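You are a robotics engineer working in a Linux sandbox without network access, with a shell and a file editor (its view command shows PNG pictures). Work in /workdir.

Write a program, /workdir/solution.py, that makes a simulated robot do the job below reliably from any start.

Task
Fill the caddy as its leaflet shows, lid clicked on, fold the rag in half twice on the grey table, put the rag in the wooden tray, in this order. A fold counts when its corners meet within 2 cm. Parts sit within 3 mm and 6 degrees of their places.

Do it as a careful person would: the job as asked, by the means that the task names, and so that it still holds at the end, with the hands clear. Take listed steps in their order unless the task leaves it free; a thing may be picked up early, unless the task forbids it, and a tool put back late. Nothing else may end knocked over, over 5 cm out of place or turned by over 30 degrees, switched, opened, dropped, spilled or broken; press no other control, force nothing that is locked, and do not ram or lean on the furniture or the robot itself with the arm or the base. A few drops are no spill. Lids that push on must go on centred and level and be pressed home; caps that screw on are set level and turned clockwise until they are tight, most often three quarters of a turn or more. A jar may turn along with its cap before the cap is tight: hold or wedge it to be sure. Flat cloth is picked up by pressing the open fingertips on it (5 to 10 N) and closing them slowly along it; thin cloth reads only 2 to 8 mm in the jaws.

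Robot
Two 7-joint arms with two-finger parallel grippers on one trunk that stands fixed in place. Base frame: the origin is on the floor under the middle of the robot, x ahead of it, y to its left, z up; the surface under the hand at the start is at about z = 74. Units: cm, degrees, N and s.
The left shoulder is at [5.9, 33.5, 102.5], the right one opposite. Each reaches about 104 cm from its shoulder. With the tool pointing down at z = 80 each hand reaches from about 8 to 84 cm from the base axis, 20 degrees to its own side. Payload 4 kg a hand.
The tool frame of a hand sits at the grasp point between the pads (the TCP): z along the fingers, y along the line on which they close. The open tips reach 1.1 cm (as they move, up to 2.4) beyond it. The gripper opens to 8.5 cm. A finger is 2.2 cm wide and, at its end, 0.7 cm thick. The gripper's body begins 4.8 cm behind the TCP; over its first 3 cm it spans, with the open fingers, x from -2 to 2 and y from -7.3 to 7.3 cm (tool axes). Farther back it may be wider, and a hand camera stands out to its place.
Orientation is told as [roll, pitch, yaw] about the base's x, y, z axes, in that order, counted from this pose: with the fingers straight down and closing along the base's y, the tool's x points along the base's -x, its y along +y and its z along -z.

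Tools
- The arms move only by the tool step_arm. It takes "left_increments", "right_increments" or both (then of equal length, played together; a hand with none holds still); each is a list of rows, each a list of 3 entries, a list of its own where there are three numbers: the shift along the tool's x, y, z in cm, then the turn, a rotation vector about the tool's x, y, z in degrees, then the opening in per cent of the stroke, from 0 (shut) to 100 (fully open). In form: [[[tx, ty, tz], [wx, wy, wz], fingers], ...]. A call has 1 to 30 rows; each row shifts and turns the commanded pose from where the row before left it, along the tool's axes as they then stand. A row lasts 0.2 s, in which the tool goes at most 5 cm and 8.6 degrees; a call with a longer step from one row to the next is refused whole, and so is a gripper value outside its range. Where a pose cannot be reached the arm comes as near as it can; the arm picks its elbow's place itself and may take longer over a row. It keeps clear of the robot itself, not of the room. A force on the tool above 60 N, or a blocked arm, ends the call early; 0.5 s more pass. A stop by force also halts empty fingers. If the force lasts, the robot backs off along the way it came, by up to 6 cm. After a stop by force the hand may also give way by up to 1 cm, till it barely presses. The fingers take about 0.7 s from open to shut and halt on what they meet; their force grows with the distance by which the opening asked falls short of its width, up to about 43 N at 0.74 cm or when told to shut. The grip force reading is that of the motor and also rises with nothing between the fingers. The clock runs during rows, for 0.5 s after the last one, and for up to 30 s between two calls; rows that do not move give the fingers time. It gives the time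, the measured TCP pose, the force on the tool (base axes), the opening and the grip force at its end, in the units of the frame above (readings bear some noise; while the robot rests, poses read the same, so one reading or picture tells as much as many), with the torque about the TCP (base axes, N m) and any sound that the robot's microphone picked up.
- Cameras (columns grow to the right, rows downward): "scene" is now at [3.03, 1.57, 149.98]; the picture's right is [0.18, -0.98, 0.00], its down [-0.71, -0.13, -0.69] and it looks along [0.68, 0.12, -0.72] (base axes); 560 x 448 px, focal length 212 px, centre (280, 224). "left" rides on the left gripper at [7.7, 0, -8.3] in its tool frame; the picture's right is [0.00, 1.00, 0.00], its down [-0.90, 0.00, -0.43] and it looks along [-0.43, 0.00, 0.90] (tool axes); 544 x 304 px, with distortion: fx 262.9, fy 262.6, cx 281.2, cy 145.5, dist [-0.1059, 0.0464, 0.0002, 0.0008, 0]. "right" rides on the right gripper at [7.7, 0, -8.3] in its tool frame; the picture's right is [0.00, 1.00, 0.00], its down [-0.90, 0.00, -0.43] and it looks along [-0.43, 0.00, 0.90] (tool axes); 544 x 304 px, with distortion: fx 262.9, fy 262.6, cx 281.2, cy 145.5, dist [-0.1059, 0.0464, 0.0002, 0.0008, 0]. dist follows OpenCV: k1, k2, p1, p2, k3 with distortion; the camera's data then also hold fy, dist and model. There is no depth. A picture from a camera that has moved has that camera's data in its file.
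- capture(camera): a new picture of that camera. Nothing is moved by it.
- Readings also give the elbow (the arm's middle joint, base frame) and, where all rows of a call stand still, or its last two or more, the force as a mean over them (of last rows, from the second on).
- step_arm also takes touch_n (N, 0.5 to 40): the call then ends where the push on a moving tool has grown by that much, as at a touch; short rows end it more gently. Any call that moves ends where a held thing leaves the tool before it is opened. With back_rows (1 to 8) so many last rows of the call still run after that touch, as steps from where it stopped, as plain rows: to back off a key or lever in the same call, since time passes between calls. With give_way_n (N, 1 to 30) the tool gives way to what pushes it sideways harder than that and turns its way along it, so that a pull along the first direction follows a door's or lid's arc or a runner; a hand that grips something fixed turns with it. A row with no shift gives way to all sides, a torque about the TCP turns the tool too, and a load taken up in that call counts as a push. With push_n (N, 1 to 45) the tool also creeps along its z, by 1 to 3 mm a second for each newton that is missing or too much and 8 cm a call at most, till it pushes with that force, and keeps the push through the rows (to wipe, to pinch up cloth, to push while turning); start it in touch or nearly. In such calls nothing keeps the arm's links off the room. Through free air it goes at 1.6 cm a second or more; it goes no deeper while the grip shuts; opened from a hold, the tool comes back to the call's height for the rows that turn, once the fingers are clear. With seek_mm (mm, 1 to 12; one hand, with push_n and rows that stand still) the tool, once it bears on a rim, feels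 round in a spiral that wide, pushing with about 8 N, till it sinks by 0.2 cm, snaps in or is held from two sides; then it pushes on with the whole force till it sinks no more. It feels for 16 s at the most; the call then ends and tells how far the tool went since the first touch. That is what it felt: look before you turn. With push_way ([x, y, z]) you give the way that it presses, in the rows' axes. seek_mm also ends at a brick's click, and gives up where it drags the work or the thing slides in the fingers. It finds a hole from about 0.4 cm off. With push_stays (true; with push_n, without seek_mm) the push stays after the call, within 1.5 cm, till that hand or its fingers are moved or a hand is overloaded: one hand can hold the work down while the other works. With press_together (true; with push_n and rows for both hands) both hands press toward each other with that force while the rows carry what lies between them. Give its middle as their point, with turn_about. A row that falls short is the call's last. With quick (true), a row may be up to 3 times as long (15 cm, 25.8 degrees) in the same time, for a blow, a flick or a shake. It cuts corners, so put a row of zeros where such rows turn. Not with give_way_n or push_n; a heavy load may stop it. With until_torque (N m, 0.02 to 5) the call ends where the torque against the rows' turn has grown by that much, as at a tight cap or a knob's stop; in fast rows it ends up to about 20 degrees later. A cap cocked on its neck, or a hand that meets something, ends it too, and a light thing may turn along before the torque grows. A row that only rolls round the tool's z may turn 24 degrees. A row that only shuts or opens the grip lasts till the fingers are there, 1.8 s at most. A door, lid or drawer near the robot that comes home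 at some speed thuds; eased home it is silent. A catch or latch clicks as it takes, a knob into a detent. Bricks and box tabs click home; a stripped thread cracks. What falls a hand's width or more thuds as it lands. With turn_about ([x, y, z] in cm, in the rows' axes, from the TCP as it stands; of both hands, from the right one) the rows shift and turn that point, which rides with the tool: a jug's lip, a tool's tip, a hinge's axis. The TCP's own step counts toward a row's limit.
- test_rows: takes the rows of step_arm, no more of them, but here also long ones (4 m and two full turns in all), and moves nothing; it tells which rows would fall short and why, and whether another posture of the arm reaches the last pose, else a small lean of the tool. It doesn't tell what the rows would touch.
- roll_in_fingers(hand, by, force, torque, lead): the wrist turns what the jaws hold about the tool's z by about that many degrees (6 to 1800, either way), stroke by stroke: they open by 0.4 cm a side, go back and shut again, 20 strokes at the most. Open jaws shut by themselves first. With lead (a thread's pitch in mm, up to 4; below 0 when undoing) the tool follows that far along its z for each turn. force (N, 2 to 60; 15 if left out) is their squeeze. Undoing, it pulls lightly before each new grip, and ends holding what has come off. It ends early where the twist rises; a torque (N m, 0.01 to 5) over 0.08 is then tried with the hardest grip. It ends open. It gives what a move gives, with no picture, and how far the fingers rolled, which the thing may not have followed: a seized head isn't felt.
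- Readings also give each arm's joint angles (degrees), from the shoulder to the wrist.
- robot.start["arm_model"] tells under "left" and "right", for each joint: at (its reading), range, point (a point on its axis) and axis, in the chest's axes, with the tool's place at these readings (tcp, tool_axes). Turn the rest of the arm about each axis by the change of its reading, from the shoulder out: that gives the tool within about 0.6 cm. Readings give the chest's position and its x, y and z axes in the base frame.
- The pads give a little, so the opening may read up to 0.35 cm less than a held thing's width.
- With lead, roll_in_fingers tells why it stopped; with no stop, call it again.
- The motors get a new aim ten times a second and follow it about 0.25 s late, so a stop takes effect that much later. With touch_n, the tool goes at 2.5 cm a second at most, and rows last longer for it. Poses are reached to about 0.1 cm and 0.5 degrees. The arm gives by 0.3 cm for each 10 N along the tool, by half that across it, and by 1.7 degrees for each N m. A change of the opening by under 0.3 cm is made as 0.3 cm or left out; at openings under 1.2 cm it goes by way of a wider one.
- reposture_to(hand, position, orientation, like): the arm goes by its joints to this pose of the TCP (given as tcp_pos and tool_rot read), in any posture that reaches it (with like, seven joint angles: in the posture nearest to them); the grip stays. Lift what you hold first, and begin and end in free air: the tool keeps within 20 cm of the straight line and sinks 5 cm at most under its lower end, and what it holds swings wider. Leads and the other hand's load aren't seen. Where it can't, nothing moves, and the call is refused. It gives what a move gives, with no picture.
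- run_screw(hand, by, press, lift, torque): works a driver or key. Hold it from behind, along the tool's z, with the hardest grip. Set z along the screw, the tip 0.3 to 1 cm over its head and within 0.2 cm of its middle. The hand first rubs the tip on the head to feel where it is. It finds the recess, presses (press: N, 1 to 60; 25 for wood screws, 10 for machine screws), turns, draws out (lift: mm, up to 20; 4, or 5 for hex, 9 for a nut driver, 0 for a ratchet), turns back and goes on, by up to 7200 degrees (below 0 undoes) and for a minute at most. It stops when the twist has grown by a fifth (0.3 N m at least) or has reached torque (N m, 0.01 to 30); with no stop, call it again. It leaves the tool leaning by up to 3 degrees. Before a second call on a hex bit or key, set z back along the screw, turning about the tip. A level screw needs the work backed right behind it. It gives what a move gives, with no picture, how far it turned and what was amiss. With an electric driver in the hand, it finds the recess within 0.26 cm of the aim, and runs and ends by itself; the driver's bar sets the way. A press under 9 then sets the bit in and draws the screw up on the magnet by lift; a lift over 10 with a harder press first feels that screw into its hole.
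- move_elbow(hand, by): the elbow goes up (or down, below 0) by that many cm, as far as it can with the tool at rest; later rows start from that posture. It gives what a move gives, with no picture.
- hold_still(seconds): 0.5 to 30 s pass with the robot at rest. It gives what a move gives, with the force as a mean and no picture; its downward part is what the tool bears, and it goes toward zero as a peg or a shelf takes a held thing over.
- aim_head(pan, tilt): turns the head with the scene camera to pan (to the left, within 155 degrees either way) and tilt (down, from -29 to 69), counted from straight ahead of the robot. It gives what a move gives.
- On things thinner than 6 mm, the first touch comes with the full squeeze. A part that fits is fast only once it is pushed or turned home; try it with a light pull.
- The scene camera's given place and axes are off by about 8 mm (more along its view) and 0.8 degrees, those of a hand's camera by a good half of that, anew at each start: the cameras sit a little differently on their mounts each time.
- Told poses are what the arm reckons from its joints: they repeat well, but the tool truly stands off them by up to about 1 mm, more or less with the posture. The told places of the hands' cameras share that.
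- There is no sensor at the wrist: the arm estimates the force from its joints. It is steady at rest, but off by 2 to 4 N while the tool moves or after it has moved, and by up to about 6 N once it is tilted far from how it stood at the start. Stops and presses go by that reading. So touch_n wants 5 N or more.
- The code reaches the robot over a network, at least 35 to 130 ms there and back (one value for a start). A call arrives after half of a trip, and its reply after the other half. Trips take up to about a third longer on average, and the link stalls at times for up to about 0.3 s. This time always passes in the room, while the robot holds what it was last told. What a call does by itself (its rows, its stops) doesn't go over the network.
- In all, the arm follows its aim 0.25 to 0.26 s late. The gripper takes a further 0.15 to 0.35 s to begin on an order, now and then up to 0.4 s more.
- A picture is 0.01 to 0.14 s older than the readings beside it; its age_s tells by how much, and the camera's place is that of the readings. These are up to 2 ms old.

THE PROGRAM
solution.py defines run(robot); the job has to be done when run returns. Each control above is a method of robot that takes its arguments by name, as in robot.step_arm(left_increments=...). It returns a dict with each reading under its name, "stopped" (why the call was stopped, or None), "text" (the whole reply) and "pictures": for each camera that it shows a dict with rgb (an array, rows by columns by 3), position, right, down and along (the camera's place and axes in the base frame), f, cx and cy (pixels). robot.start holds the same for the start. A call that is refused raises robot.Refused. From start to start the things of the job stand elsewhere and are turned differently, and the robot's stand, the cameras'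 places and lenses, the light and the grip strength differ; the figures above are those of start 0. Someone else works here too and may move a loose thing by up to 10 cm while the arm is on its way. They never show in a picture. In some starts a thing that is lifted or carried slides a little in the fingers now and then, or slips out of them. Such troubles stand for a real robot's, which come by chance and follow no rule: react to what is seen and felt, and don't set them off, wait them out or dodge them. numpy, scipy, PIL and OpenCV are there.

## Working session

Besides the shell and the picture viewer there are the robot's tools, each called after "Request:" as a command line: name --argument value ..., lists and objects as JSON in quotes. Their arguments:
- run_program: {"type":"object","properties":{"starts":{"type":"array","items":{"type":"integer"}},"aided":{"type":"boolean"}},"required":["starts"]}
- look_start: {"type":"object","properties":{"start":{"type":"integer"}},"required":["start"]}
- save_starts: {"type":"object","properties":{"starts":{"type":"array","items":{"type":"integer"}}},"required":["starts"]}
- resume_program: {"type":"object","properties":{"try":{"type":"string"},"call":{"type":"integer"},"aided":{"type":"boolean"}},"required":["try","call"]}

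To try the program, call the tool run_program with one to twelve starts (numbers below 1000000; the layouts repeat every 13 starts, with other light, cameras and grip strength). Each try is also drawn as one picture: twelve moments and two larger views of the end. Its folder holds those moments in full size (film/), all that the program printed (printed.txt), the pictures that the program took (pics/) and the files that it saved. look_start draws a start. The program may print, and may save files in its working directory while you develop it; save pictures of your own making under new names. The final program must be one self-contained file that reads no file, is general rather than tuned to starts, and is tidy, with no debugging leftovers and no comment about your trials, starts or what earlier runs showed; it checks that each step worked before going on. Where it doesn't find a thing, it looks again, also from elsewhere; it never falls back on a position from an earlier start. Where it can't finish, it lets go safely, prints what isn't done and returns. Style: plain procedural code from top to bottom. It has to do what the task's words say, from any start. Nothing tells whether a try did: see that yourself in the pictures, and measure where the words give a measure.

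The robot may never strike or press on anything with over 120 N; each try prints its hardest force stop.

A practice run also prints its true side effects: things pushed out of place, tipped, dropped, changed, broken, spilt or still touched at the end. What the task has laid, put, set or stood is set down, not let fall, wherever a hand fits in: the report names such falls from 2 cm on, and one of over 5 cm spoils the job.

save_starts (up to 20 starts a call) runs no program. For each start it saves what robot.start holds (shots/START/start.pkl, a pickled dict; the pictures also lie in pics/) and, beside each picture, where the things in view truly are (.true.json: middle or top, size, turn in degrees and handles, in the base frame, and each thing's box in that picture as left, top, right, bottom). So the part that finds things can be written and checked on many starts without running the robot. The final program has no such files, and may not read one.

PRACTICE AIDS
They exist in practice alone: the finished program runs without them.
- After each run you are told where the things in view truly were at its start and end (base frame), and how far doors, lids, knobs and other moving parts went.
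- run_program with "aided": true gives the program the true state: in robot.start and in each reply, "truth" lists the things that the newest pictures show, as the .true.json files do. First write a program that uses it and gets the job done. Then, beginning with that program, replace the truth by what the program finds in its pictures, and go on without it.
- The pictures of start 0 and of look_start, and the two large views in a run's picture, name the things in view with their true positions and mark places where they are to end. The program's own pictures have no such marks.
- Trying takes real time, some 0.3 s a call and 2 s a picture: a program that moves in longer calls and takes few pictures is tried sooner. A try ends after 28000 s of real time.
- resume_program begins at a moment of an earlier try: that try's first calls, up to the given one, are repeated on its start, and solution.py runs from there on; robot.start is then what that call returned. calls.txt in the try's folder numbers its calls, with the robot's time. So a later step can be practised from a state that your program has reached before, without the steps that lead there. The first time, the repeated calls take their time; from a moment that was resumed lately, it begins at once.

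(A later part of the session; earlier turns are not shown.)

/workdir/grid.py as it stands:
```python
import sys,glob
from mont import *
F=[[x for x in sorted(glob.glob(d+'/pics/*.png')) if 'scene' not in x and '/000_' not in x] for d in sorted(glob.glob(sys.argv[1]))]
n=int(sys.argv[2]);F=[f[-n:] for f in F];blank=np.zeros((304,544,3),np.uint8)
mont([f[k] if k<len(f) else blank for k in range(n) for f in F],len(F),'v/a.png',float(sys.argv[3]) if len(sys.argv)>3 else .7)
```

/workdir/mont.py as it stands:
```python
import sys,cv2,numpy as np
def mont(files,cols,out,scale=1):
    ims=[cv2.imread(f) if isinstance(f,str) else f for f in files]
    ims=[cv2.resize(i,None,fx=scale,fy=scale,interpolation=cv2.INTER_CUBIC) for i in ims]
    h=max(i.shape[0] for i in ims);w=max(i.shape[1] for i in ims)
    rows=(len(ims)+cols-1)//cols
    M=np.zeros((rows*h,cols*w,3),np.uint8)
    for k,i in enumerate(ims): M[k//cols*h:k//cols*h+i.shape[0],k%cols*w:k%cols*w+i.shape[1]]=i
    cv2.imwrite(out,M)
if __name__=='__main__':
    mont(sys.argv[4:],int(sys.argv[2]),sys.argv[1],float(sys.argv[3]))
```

Request:
run_program --starts '[0,1,2,3,4,9]' --aided true

```text
start 0: the program ran to its end; ended at 72 s after 21 calls; force stops 0; side effects: none; picture: runs/008_start0/film.png
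truly, at the start (base frame, cm): paste caddy middle [49.2, -24.7, 75.4], turned -88.0 degrees; paste jar middle [71.3, -11.2, 77.0], turned 64.0 degrees; sponge damper middle [70.8, -19.3, 75.7], turned -79.0 degrees; round brush middle [60.2, -26.9, 75.9], turned -76.0 degrees; jar lid middle [80.4, -25.3, 74.7], turned -108.0 degrees; rag middle [59.5, 10.2, 74.1], its own corners [[44.0, 29.0, 74.1], [44.1, -7.2, 74.1], [74.1, -8.0, 74.1], [74.0, 28.2, 74.3]], 100% lying open; grey table top [70.3, 11.0, 74.0], turned -90.0 degrees; wooden tray top [59.3, 46.5, 74.5], turned -90.0 degrees; brush rest middle [59.7, -25.4, 74.9], turned -76.0 degrees
truly, at the end (base frame, cm): paste caddy middle [49.2, -24.7, 75.4], turned -88.0 degrees; paste jar middle [71.3, -11.2, 77.0], turned 64.0 degrees; sponge damper middle [70.8, -19.3, 75.7], turned -79.0 degrees; round brush middle [60.2, -26.9, 75.9], turned -76.0 degrees; jar lid middle [80.4, -25.3, 74.7], turned -108.0 degrees; rag middle [55.3, 10.7, 74.2], its own corners [[62.0, 29.6, 74.1], [62.6, -6.7, 74.1], [62.5, -7.4, 74.3], [61.8, 28.7, 74.5]], 53% lying open; grey table top [70.3, 11.0, 74.0], turned -90.0 degrees; wooden tray top [59.3, 46.5, 74.5], turned -90.0 degrees; leaflet middle [88.9, 11.3, 87.3], turned -91.0 degrees; brush rest middle [59.7, -25.4, 74.9], turned -76.0 degrees; wooden tray middle [59.3, 46.5, 75.5], turned -90.0 degrees

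start 1: the program ran to its end; ended at 72 s after 21 calls; force stops 0; side effects: none; picture: runs/008_start1/film.png
truly, at the start (base frame, cm): paste caddy middle [46.6, -33.9, 75.4], turned 108.0 degrees; paste jar middle [66.6, -29.0, 77.0], turned 3.0 degrees; sponge damper middle [69.1, -39.9, 75.7], turned -18.0 degrees; round brush middle [59.5, -38.5, 75.9], turned -86.0 degrees; jar lid middle [70.6, -48.4, 74.7], turned 173.0 degrees; rag middle [56.9, -2.7, 74.1], its own corners [[40.3, 15.1, 74.1], [42.6, -21.0, 74.1], [72.6, -19.9, 74.1], [70.3, 16.2, 74.3]], 100% lying open; grey table top [65.3, -4.0, 74.0], turned -90.0 degrees; wooden tray top [54.3, 31.5, 74.5], turned -90.0 degrees; brush rest middle [59.2, -37.1, 74.9], turned -86.0 degrees; wooden tray middle [54.3, 31.5, 75.5], turned -90.0 degrees; leaflet middle [83.3, -3.4, 87.3], turned -89.0 degrees
truly, at the end (base frame, cm): paste caddy middle [46.6, -33.9, 75.4], turned 108.0 degrees; paste jar middle [66.6, -29.0, 77.0], turned 3.0 degrees; sponge damper middle [69.1, -39.9, 75.7], turned -18.0 degrees; round brush middle [59.5, -38.5, 75.9], turned -86.0 degrees; jar lid middle [70.6, -48.4, 74.7], turned 173.0 degrees; rag middle [51.6, -6.7, 74.7], its own corners [[53.2, 5.6, 74.1], [52.1, 0.3, 74.1], [58.5, 1.9, 74.1], [57.7, 2.4, 74.4]], 29% lying open; brush rest middle [59.2, -37.1, 74.9], turned -86.0 degrees; leaflet middle [83.3, -3.4, 87.3], turned -89.0 degrees

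start 2: the program ran to its end; ended at 97 s after 21 calls; force stops 0; side effects: none; picture: runs/008_start2/film.png
truly, at the start (base frame, cm): paste caddy middle [48.2, -24.2, 75.4], turned -96.0 degrees; paste jar middle [66.5, -21.1, 77.0], turned 37.0 degrees; sponge damper middle [75.7, -18.0, 75.7], turned 22.0 degrees; round brush middle [59.0, -21.1, 75.9], turned -84.0 degrees; jar lid middle [76.2, -33.6, 74.7], turned 78.0 degrees; rag middle [54.5, 4.2, 74.1], its own corners [[40.5, 24.2, 74.1], [37.7, -12.0, 74.1], [67.6, -15.1, 74.1], [70.4, 21.0, 74.3]], 100% lying open; grey table top [65.3, 6.0, 74.0], turned -90.0 degrees; wooden tray top [54.3, 41.5, 74.5], turned -90.0 degrees; brush rest middle [58.6, -19.6, 74.9], turned -84.0 degrees
truly, at the end (base frame, cm): paste caddy middle [48.2, -24.2, 75.4], turned -96.0 degrees; paste jar middle [66.5, -21.1, 77.0], turned 37.0 degrees; sponge damper middle [75.7, -18.0, 75.7], turned 22.0 degrees; round brush middle [59.0, -21.1, 75.9], turned -84.0 degrees; jar lid middle [76.2, -33.6, 74.7], turned 78.0 degrees; rag middle [49.5, 0.4, 74.4], its own corners [[56.2, 10.3, 74.4], [56.2, 9.4, 74.2], [56.8, 8.8, 74.1], [56.7, 8.3, 74.8]], 28% lying open; grey table top [65.3, 6.0, 74.0], turned -90.0 degrees; wooden tray top [54.3, 41.5, 74.5], turned -90.0 degrees; brush rest middle [58.6, -19.6, 74.9], turned -84.0 degrees; leaflet middle [84.1, 16.4, 87.3], turned -86.0 degrees; wooden tray middle [54.3, 41.5, 75.5], turned -90.0 degrees

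start 3: the program ran to its end; ended at 63 s after 21 calls; force stops 0; side effects: none; picture: runs/008_start3/film.png
truly, at the start (base frame, cm): paste caddy middle [45.9, -30.1, 75.4], turned -63.0 degrees; paste jar middle [67.7, -31.6, 77.0], turned 69.0 degrees; sponge damper middle [80.6, -36.9, 75.7], turned -163.0 degrees; round brush middle [60.0, -30.7, 75.9], turned -80.0 degrees; jar lid middle [69.1, -44.3, 74.7], turned 120.0 degrees; rag middle [56.0, 3.4, 74.1], its own corners [[40.9, 22.5, 74.1], [40.2, -13.7, 74.1], [70.2, -15.1, 74.1], [70.9, 21.1, 74.3]], 100% lying open; grey table top [65.3, 1.0, 74.0], turned -90.0 degrees; wooden tray top [54.3, 36.5, 74.5], turned -90.0 degrees; brush rest middle [59.6, -29.3, 74.9], turned -80.0 degrees; wooden tray middle [54.3, 36.5, 75.5], turned -90.0 degrees; leaflet middle [83.9, 7.4, 87.3], turned -91.0 degrees
truly, at the end (base frame, cm): paste caddy middle [45.9, -30.1, 75.4], turned -63.0 degrees; paste jar middle [67.7, -31.6, 77.0], turned 69.0 degrees; sponge damper middle [80.6, -36.9, 75.7], turned -163.0 degrees; round brush middle [60.0, -30.7, 75.9], turned -80.0 degrees; jar lid middle [69.1, -44.3, 74.7], turned 120.0 degrees; rag middle [51.8, 5.6, 74.9], its own corners [[58.6, 19.7, 74.1], [59.5, -4.5, 74.1], [59.6, -4.9, 74.3], [58.2, 18.6, 74.4]], 35% lying open; grey table top [65.3, 1.0, 74.0], turned -90.0 degrees; wooden tray top [54.3, 36.5, 74.5], turned -90.0 degrees; leaflet middle [83.9, 7.4, 87.3], turned -91.0 degrees; wooden tray middle [54.3, 36.5, 75.5], turned -90.0 degrees; brush rest middle [59.6, -29.3, 74.9], turned -80.0 degrees

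start 4: the program ran to its end; ended at 66 s after 21 calls; force stops 0; side effects: none; picture: runs/008_start4/film.png
truly, at the start (base frame, cm): paste caddy middle [37.7, -38.2, 75.4], turned 91.0 degrees; paste jar middle [52.9, -26.2, 77.0], turned 166.0 degrees; sponge damper middle [58.3, -37.6, 75.7], turned -145.0 degrees; round brush middle [50.0, -41.5, 75.9], turned -89.0 degrees; jar lid middle [68.3, -46.8, 74.7], turned -25.0 degrees; rag middle [51.4, -1.0, 74.1], its own corners [[34.8, 16.9, 74.1], [37.0, -19.3, 74.1], [67.1, -18.3, 74.1], [64.8, 17.8, 74.3]], 100% lying open; grey table top [60.3, -4.0, 74.0], turned -90.0 degrees; wooden tray top [49.3, 31.5, 74.5], turned -90.0 degrees; brush rest middle [49.8, -40.0, 74.9], turned -89.0 degrees
truly, at the end (base frame, cm): paste caddy middle [37.7, -38.2, 75.4], turned 91.0 degrees; paste jar middle [52.9, -26.2, 77.0], turned 166.0 degrees; sponge damper middle [58.3, -37.6, 75.7], turned -145.0 degrees; round brush middle [50.0, -41.5, 75.9], turned -89.0 degrees; jar lid middle [68.3, -46.8, 74.7], turned -25.0 degrees; rag middle [46.6, -5.3, 74.4], its own corners [[50.3, 7.0, 74.1], [53.0, 3.2, 74.3], [53.0, 3.1, 74.1], [52.1, 4.2, 74.7]], 29% lying open; grey table top [60.3, -4.0, 74.0], turned -90.0 degrees; wooden tray top [49.3, 31.5, 74.5], turned -90.0 degrees; leaflet middle [78.1, 3.1, 87.3], turned -92.0 degrees; wooden tray middle [49.3, 31.5, 75.5], turned -90.0 degrees; brush rest middle [49.8, -40.0, 74.9], turned -89.0 degrees

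start 9: the program ran to its end; ended at 72 s after 21 calls; force stops 0; side effects: none; picture: runs/008_start9/film.png
truly, at the start (base frame, cm): paste caddy middle [47.0, -28.0, 75.4], turned -72.0 degrees; paste jar middle [75.1, -22.7, 77.0], turned -108.0 degrees; sponge damper middle [66.7, -17.1, 75.7], turned -170.0 degrees; round brush middle [63.6, -31.2, 75.9], turned -125.0 degrees; jar lid middle [80.5, -33.9, 74.7], turned -42.0 degrees; rag middle [55.8, 8.2, 74.1], its own corners [[39.7, 26.5, 74.1], [40.9, -9.7, 74.1], [71.0, -9.5, 74.1], [69.8, 26.6, 74.3]], 100% lying open; grey table top [65.3, 6.0, 74.0], turned -90.0 degrees; wooden tray top [54.3, 41.5, 74.5], turned -90.0 degrees; leaflet middle [84.2, 18.6, 87.3], turned -87.0 degrees; brush rest middle [64.3, -29.9, 74.9], turned -125.0 degrees; wooden tray middle [54.3, 41.5, 75.5], turned -90.0 degrees
truly, at the end (base frame, cm): paste caddy middle [47.0, -28.0, 75.4], turned -72.0 degrees; paste jar middle [75.1, -22.7, 77.0], turned -108.0 degrees; sponge damper middle [66.7, -17.1, 75.7], turned -170.0 degrees; round brush middle [63.6, -31.2, 75.9], turned -125.0 degrees; jar lid middle [80.5, -33.9, 74.7], turned -42.0 degrees; rag middle [51.5, 8.7, 74.2], its own corners [[57.5, 27.9, 74.1], [59.5, -8.4, 74.1], [59.5, -9.1, 74.3], [57.3, 27.0, 74.5]], 53% lying open; grey table top [65.3, 6.0, 74.0], turned -90.0 degrees; wooden tray top [54.3, 41.5, 74.5], turned -90.0 degrees; leaflet middle [84.2, 18.6, 87.3], turned -87.0 degrees; wooden tray middle [54.3, 41.5, 75.5], turned -90.0 degrees; brush rest middle [64.3, -29.9, 74.9], turned -125.0 degrees
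```

```bash
cd /workdir; cat runs/008*/log.txt | grep  '^==\|^lift2\|^\[\|reach\|stopped' | sed 's/\[[-0-9.]* [-0-9.]* [-0-9.]*\] \[[-0-9.]* [-0-9.]* [-0-9.]*\] F\[[^]]*\]//g' | cut -c1-250; python3 grid.py 'runs/008*' 4 .6
```

```text
== variant 0 (5, 4.3, 2.2, 8)
[1.0, 0.7, 36.3, 36.1, 37.0, 35.4]
above t=57.9 | l  w4.99 0.0 J[14 47 -11 67 6 72 -25] e[36 26 131] | r  w5.04 0.2 J[76 83 114 78 -88 110 -175] e[17 7 107] ['right hand out of reach, approached as far as the arm can: row 3 (row 3: joint 7 at its end (1 is at the shoul']
lift2 t=65.1 | l  w0.0 34.7 | r  w0.0 34.3 ['right hand out of reach, approached as far as the arm can: row 1 (row 1: joint 7 at its end (1 is at the shoul']
[1.0, 0.7, 36.3, 36.1, 37.0, 35.4]
laid t=66.1 | l  w0.0 34.9 J[13 50 -10 72 6 65 -24] e[37 26 130] | r  w0.0 34.8 J[77 87 114 79 -92 109 -176] e[17 8 104] ['right hand out of reach, approached as far as the arm can: row 1 (row 1: joint 7 at its end (1 is at the shoul']
up t=71.9 | l  w8.52 0.1 | r  w8.52 0.1 ['right hand out of reach, approached as far as the arm can: row 26 (row 26: joint 7 at its end (1 is at the sho']
[1.0, 0.7, 36.3, 36.1, 37.0, 35.4] [[62.0, 29.6, 74.1], [62.6, -6.7, 74.1], [62.5, -7.4, 74.3], [61.8, 28.7, 74.5]]
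== variant 1 (5, 3.6, 2.2)
[0.9, 0.8, 36.3, 36.2, 37.1, 35.4]
lift2 t=63.8 | l  w0.96 23.2 | r  w0.32 25.1 
[4.3, 4.1, 5.4, 2.0, 5.6, 4.8]
up t=71.4 | l  w2.95 0.0 | r  w2.95 0.1 ['left hand out of reach, approached as far as the arm can: row 6 (row 6: joint 4 at its end (1 is at the should']
[5.5, 6.6, 5.4, 1.0, 6.5, 6.0] [[53.2, 5.6, 74.1], [52.1, 0.3, 74.1], [58.5, 1.9, 74.1], [57.7, 2.4, 74.4]]
== variant 2 (5, 3.0, 2.8)
[0.9, 0.7, 36.3, 36.2, 37.0, 35.5]
lift2 t=87.5 | l  w0.4 42.7 | r  w0.26 42.7 
[1.9, 0.6, 3.6, 4.2, 4.0, 3.9]
[2.1, 0.9, 0.9, 0.9, 1.6, 1.3] [[56.2, 10.3, 74.4], [56.2, 9.4, 74.2], [56.8, 8.8, 74.1], [56.7, 8.3, 74.8]]
== variant 3 (4, 3.6, 2.2)
[0.9, 0.7, 36.3, 36.2, 37.0, 35.5]
lift2 t=55.7 | l  w0.33 35.5 | r  w0.2 17.1 ['right hand out of reach, approached as far as the arm can: row 3 (row 3: joint 7 at its end (1 is at the shoul']
[1.1, 0.5, 29.2, 28.6, 29.6, 28.2]
laid t=56.9 | l  w0.33 35.6 J[21 48 -8 73 4 65 -30] e[35 22 131] | r  w0.2 17.1 J[82 88 111 86 -91 105 -175] e[13 8 103] ['right hand out of reach, approached as far as the arm can: row 2 (row 2: joint 7 at its end (1 is at the shoul']
[1.2, 0.5, 24.2, 23.5, 24.6, 23.1] [[58.6, 19.7, 74.1], [59.5, -4.5, 74.1], [59.6, -4.9, 74.3], [58.2, 18.6, 74.4]]
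== variant 4 (6, 3.3, 1.5)
[1.0, 0.6, 36.3, 36.0, 36.9, 35.4]
lift2 t=56.9 | l  w0.29 44.5 | r  w0.32 45.3 
[3.3, 0.7, 5.7, 3.7, 5.9, 3.3]
[3.4, 0.2, 4.7, 1.5, 4.7, 1.4] [[50.3, 7.0, 74.1], [53.0, 3.2, 74.3], [53.0, 3.1, 74.1], [52.1, 4.2, 74.7]]
== variant 9 (6.5, 3.6, 2.2)
[1.0, 0.7, 36.4, 36.2, 37.1, 35.5]
above t=58.1 | l  w6.52 0.0 J[21 46 -7 74 2 66 -30] e[34 23 132] | r  w6.52 0.0 J[82 85 112 82 -88 107 -176] e[13 8 106] ['right hand out of reach, approached as far as the arm can: row 4 (row 4: joint 7 at its end (1 is at the shoul']
lift2 t=64.2 | l  w0.0 18.0 | r  w0.0 15.9 ['right hand out of reach, approached as far as the arm can: row 1 (row 1: joint 7 at its end (1 is at the shoul']
[1.0, 0.7, 36.4, 36.2, 37.1, 35.5]
laid t=65.1 | l  w0.0 18.4 J[19 44 -7 76 2 65 -28] e[34 24 133] | r  w0.0 16.1 J[83 83 106 82 -86 101 -175] e[12 8 107] ['right hand out of reach, approached as far as the arm can: row 1 (row 1: joint 7 at its end (1 is at the shoul']
up t=71.5 | l  w8.52 0.1 | r  w8.52 0.1 ['right hand out of reach, approached as far as the arm can: row 29 (row 29: joint 7 at its end (1 is at the sho']
[1.0, 0.7, 36.4, 36.2, 37.1, 35.5] [[57.5, 27.9, 74.1], [59.5, -8.4, 74.1], [59.5, -9.1, 74.3], [57.3, 27.0, 74.5]]
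```

View /workdir/v/a.png

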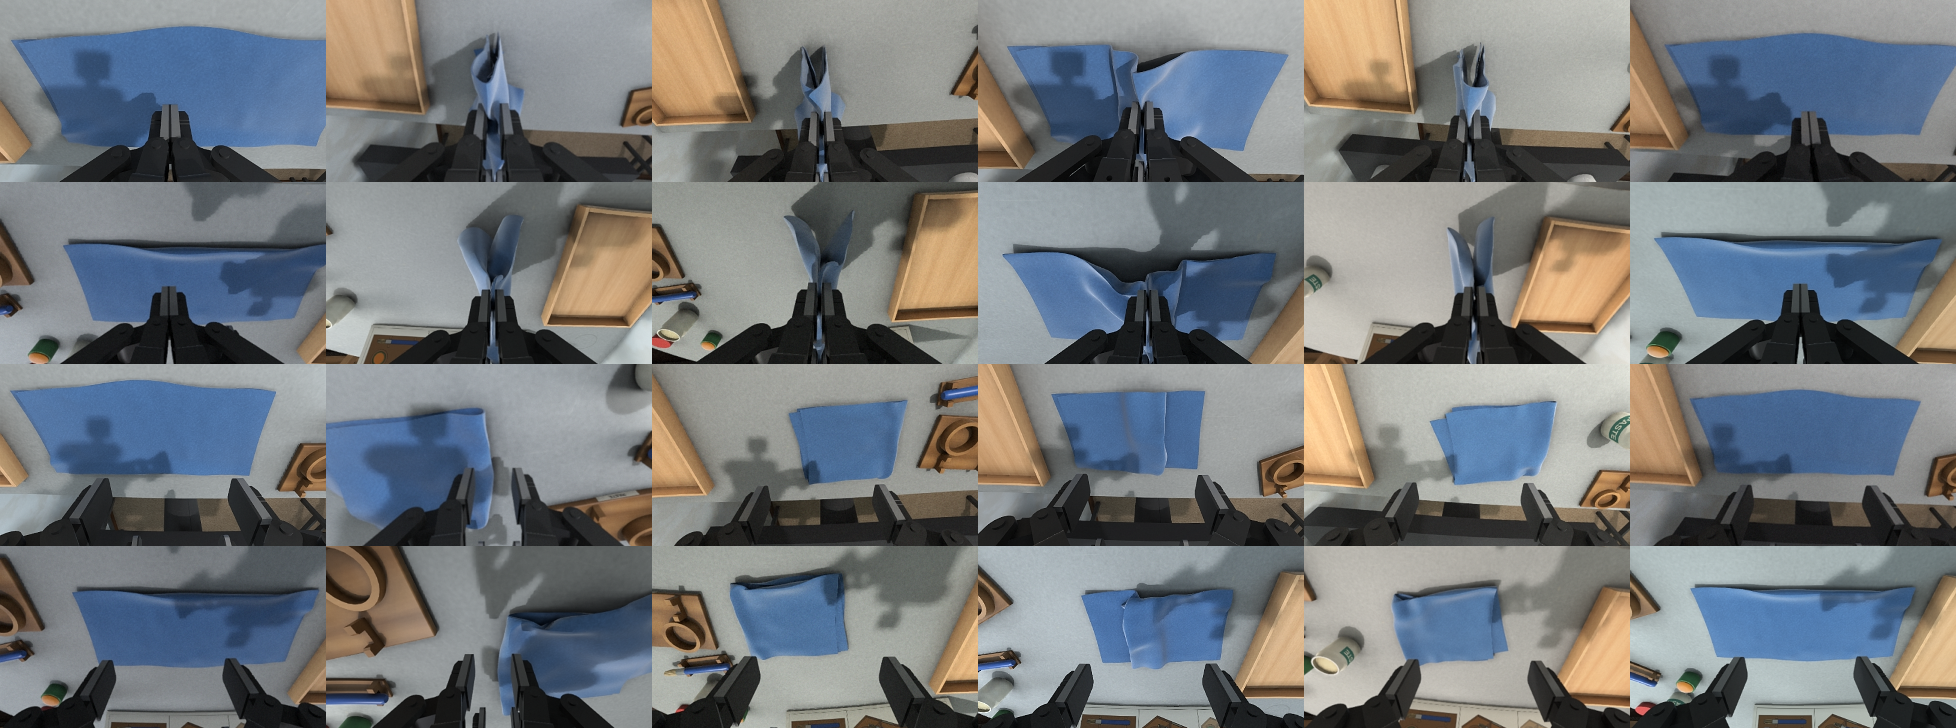

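```bash
cd /workdir; for s in 1 2 4; do grep '^shut' runs/008_start$s/log.txt | tail -1; grep rag runs/008_start$s/log.txt; done; python3 -c "
from mont import *
import glob
L=lambda d,c:[x for x in sorted(glob.glob(d+'/pics/*_'+c+'.png')) if '/000_' not in x]
F=[L('runs/007_start1','left')[0],L('runs/007_start1','left')[2],L('runs/007_start3','left')[0],L('runs/007_start9','left')[0]]+[L('runs/008_start%d'%s,'left')[0] for s in (1,2,4)]+[L('runs/006_start1','left')[0]]
mont([np.clip(cv2.imread(f)[60:300,200:360]*1.4,0,255).astype(np.uint8) for f in F],4,'v/a.png',2.6)"
```

```text
shut t=61.2 | l [56.62 -2.07 76.71] [0.2 -5.6 -175.3] F[0.5 -0.9 6.9] w0.96 23.5 | r [47.39 -2.65 76.67] [0.3 -6.2 4.6] F[-0.5 0.2 7.9] w0.55 3.7 
   rag [[58.4, 16.8, 74.1], [61.2, -19.4, 74.1], [61.2, -20.2, 74.3], [58.4, 15.9, 74.4]] top 75.5 0.53
   rag [[54.4, 10.6, 74.1], [54.5, 5.2, 74.1], [58.2, 6.6, 75.1], [57.7, 8.4, 75.8]] top 93.3 0.09
   rag [[53.2, 5.6, 74.1], [52.1, 0.3, 74.1], [58.5, 1.9, 74.1], [57.7, 2.4, 74.4]] top 77.1 0.29
shut t=84.5 | l [54.21 5.05 76.68] [-0.1 -5.9 177.1] F[0.0 -0.4 6.6] w0.56 4.8 | r [45.21 5.57 76.67] [0.3 -6.1 -3.0] F[0.3 -0.5 6.8] w0.4 3.8 
   rag [[58.1, 23.4, 74.1], [56.1, -12.8, 74.1], [56.0, -13.5, 74.3], [57.8, 22.7, 74.5]] top 75.6 0.53
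   rag [[56.1, 17.3, 74.4], [55.7, 13.7, 74.4], [56.1, 13.3, 74.6], [56.3, 17.1, 76.3]] top 93.0 0.09
   rag [[56.2, 10.3, 74.4], [56.2, 9.4, 74.2], [56.8, 8.8, 74.1], [56.7, 8.3, 74.8]] top 76.6 0.28
shut t=54.3 | l [50.55 -0.24 76.7] [0.2 -5.7 -175.4] F[-0.5 0.5 7.2] w0.29 45.1 | r [40.75 -0.9 76.6] [0.2 -6.0 4.8] F[0.1 -1.9 8.6] w0.32 44.6 
   rag [[52.3, 18.7, 74.1], [55.3, -17.5, 74.1], [55.3, -18.1, 74.3], [52.1, 17.8, 74.5]] top 75.6 0.53
   rag [[48.4, 11.8, 74.1], [51.9, 7.8, 76.1], [51.5, 7.2, 76.0], [50.6, 10.8, 76.3]] top 94.1 0.08
   rag [[50.3, 7.0, 74.1], [53.0, 3.2, 74.3], [53.0, 3.1, 74.1], [52.1, 4.2, 74.7]] top 76.3 0.29
```

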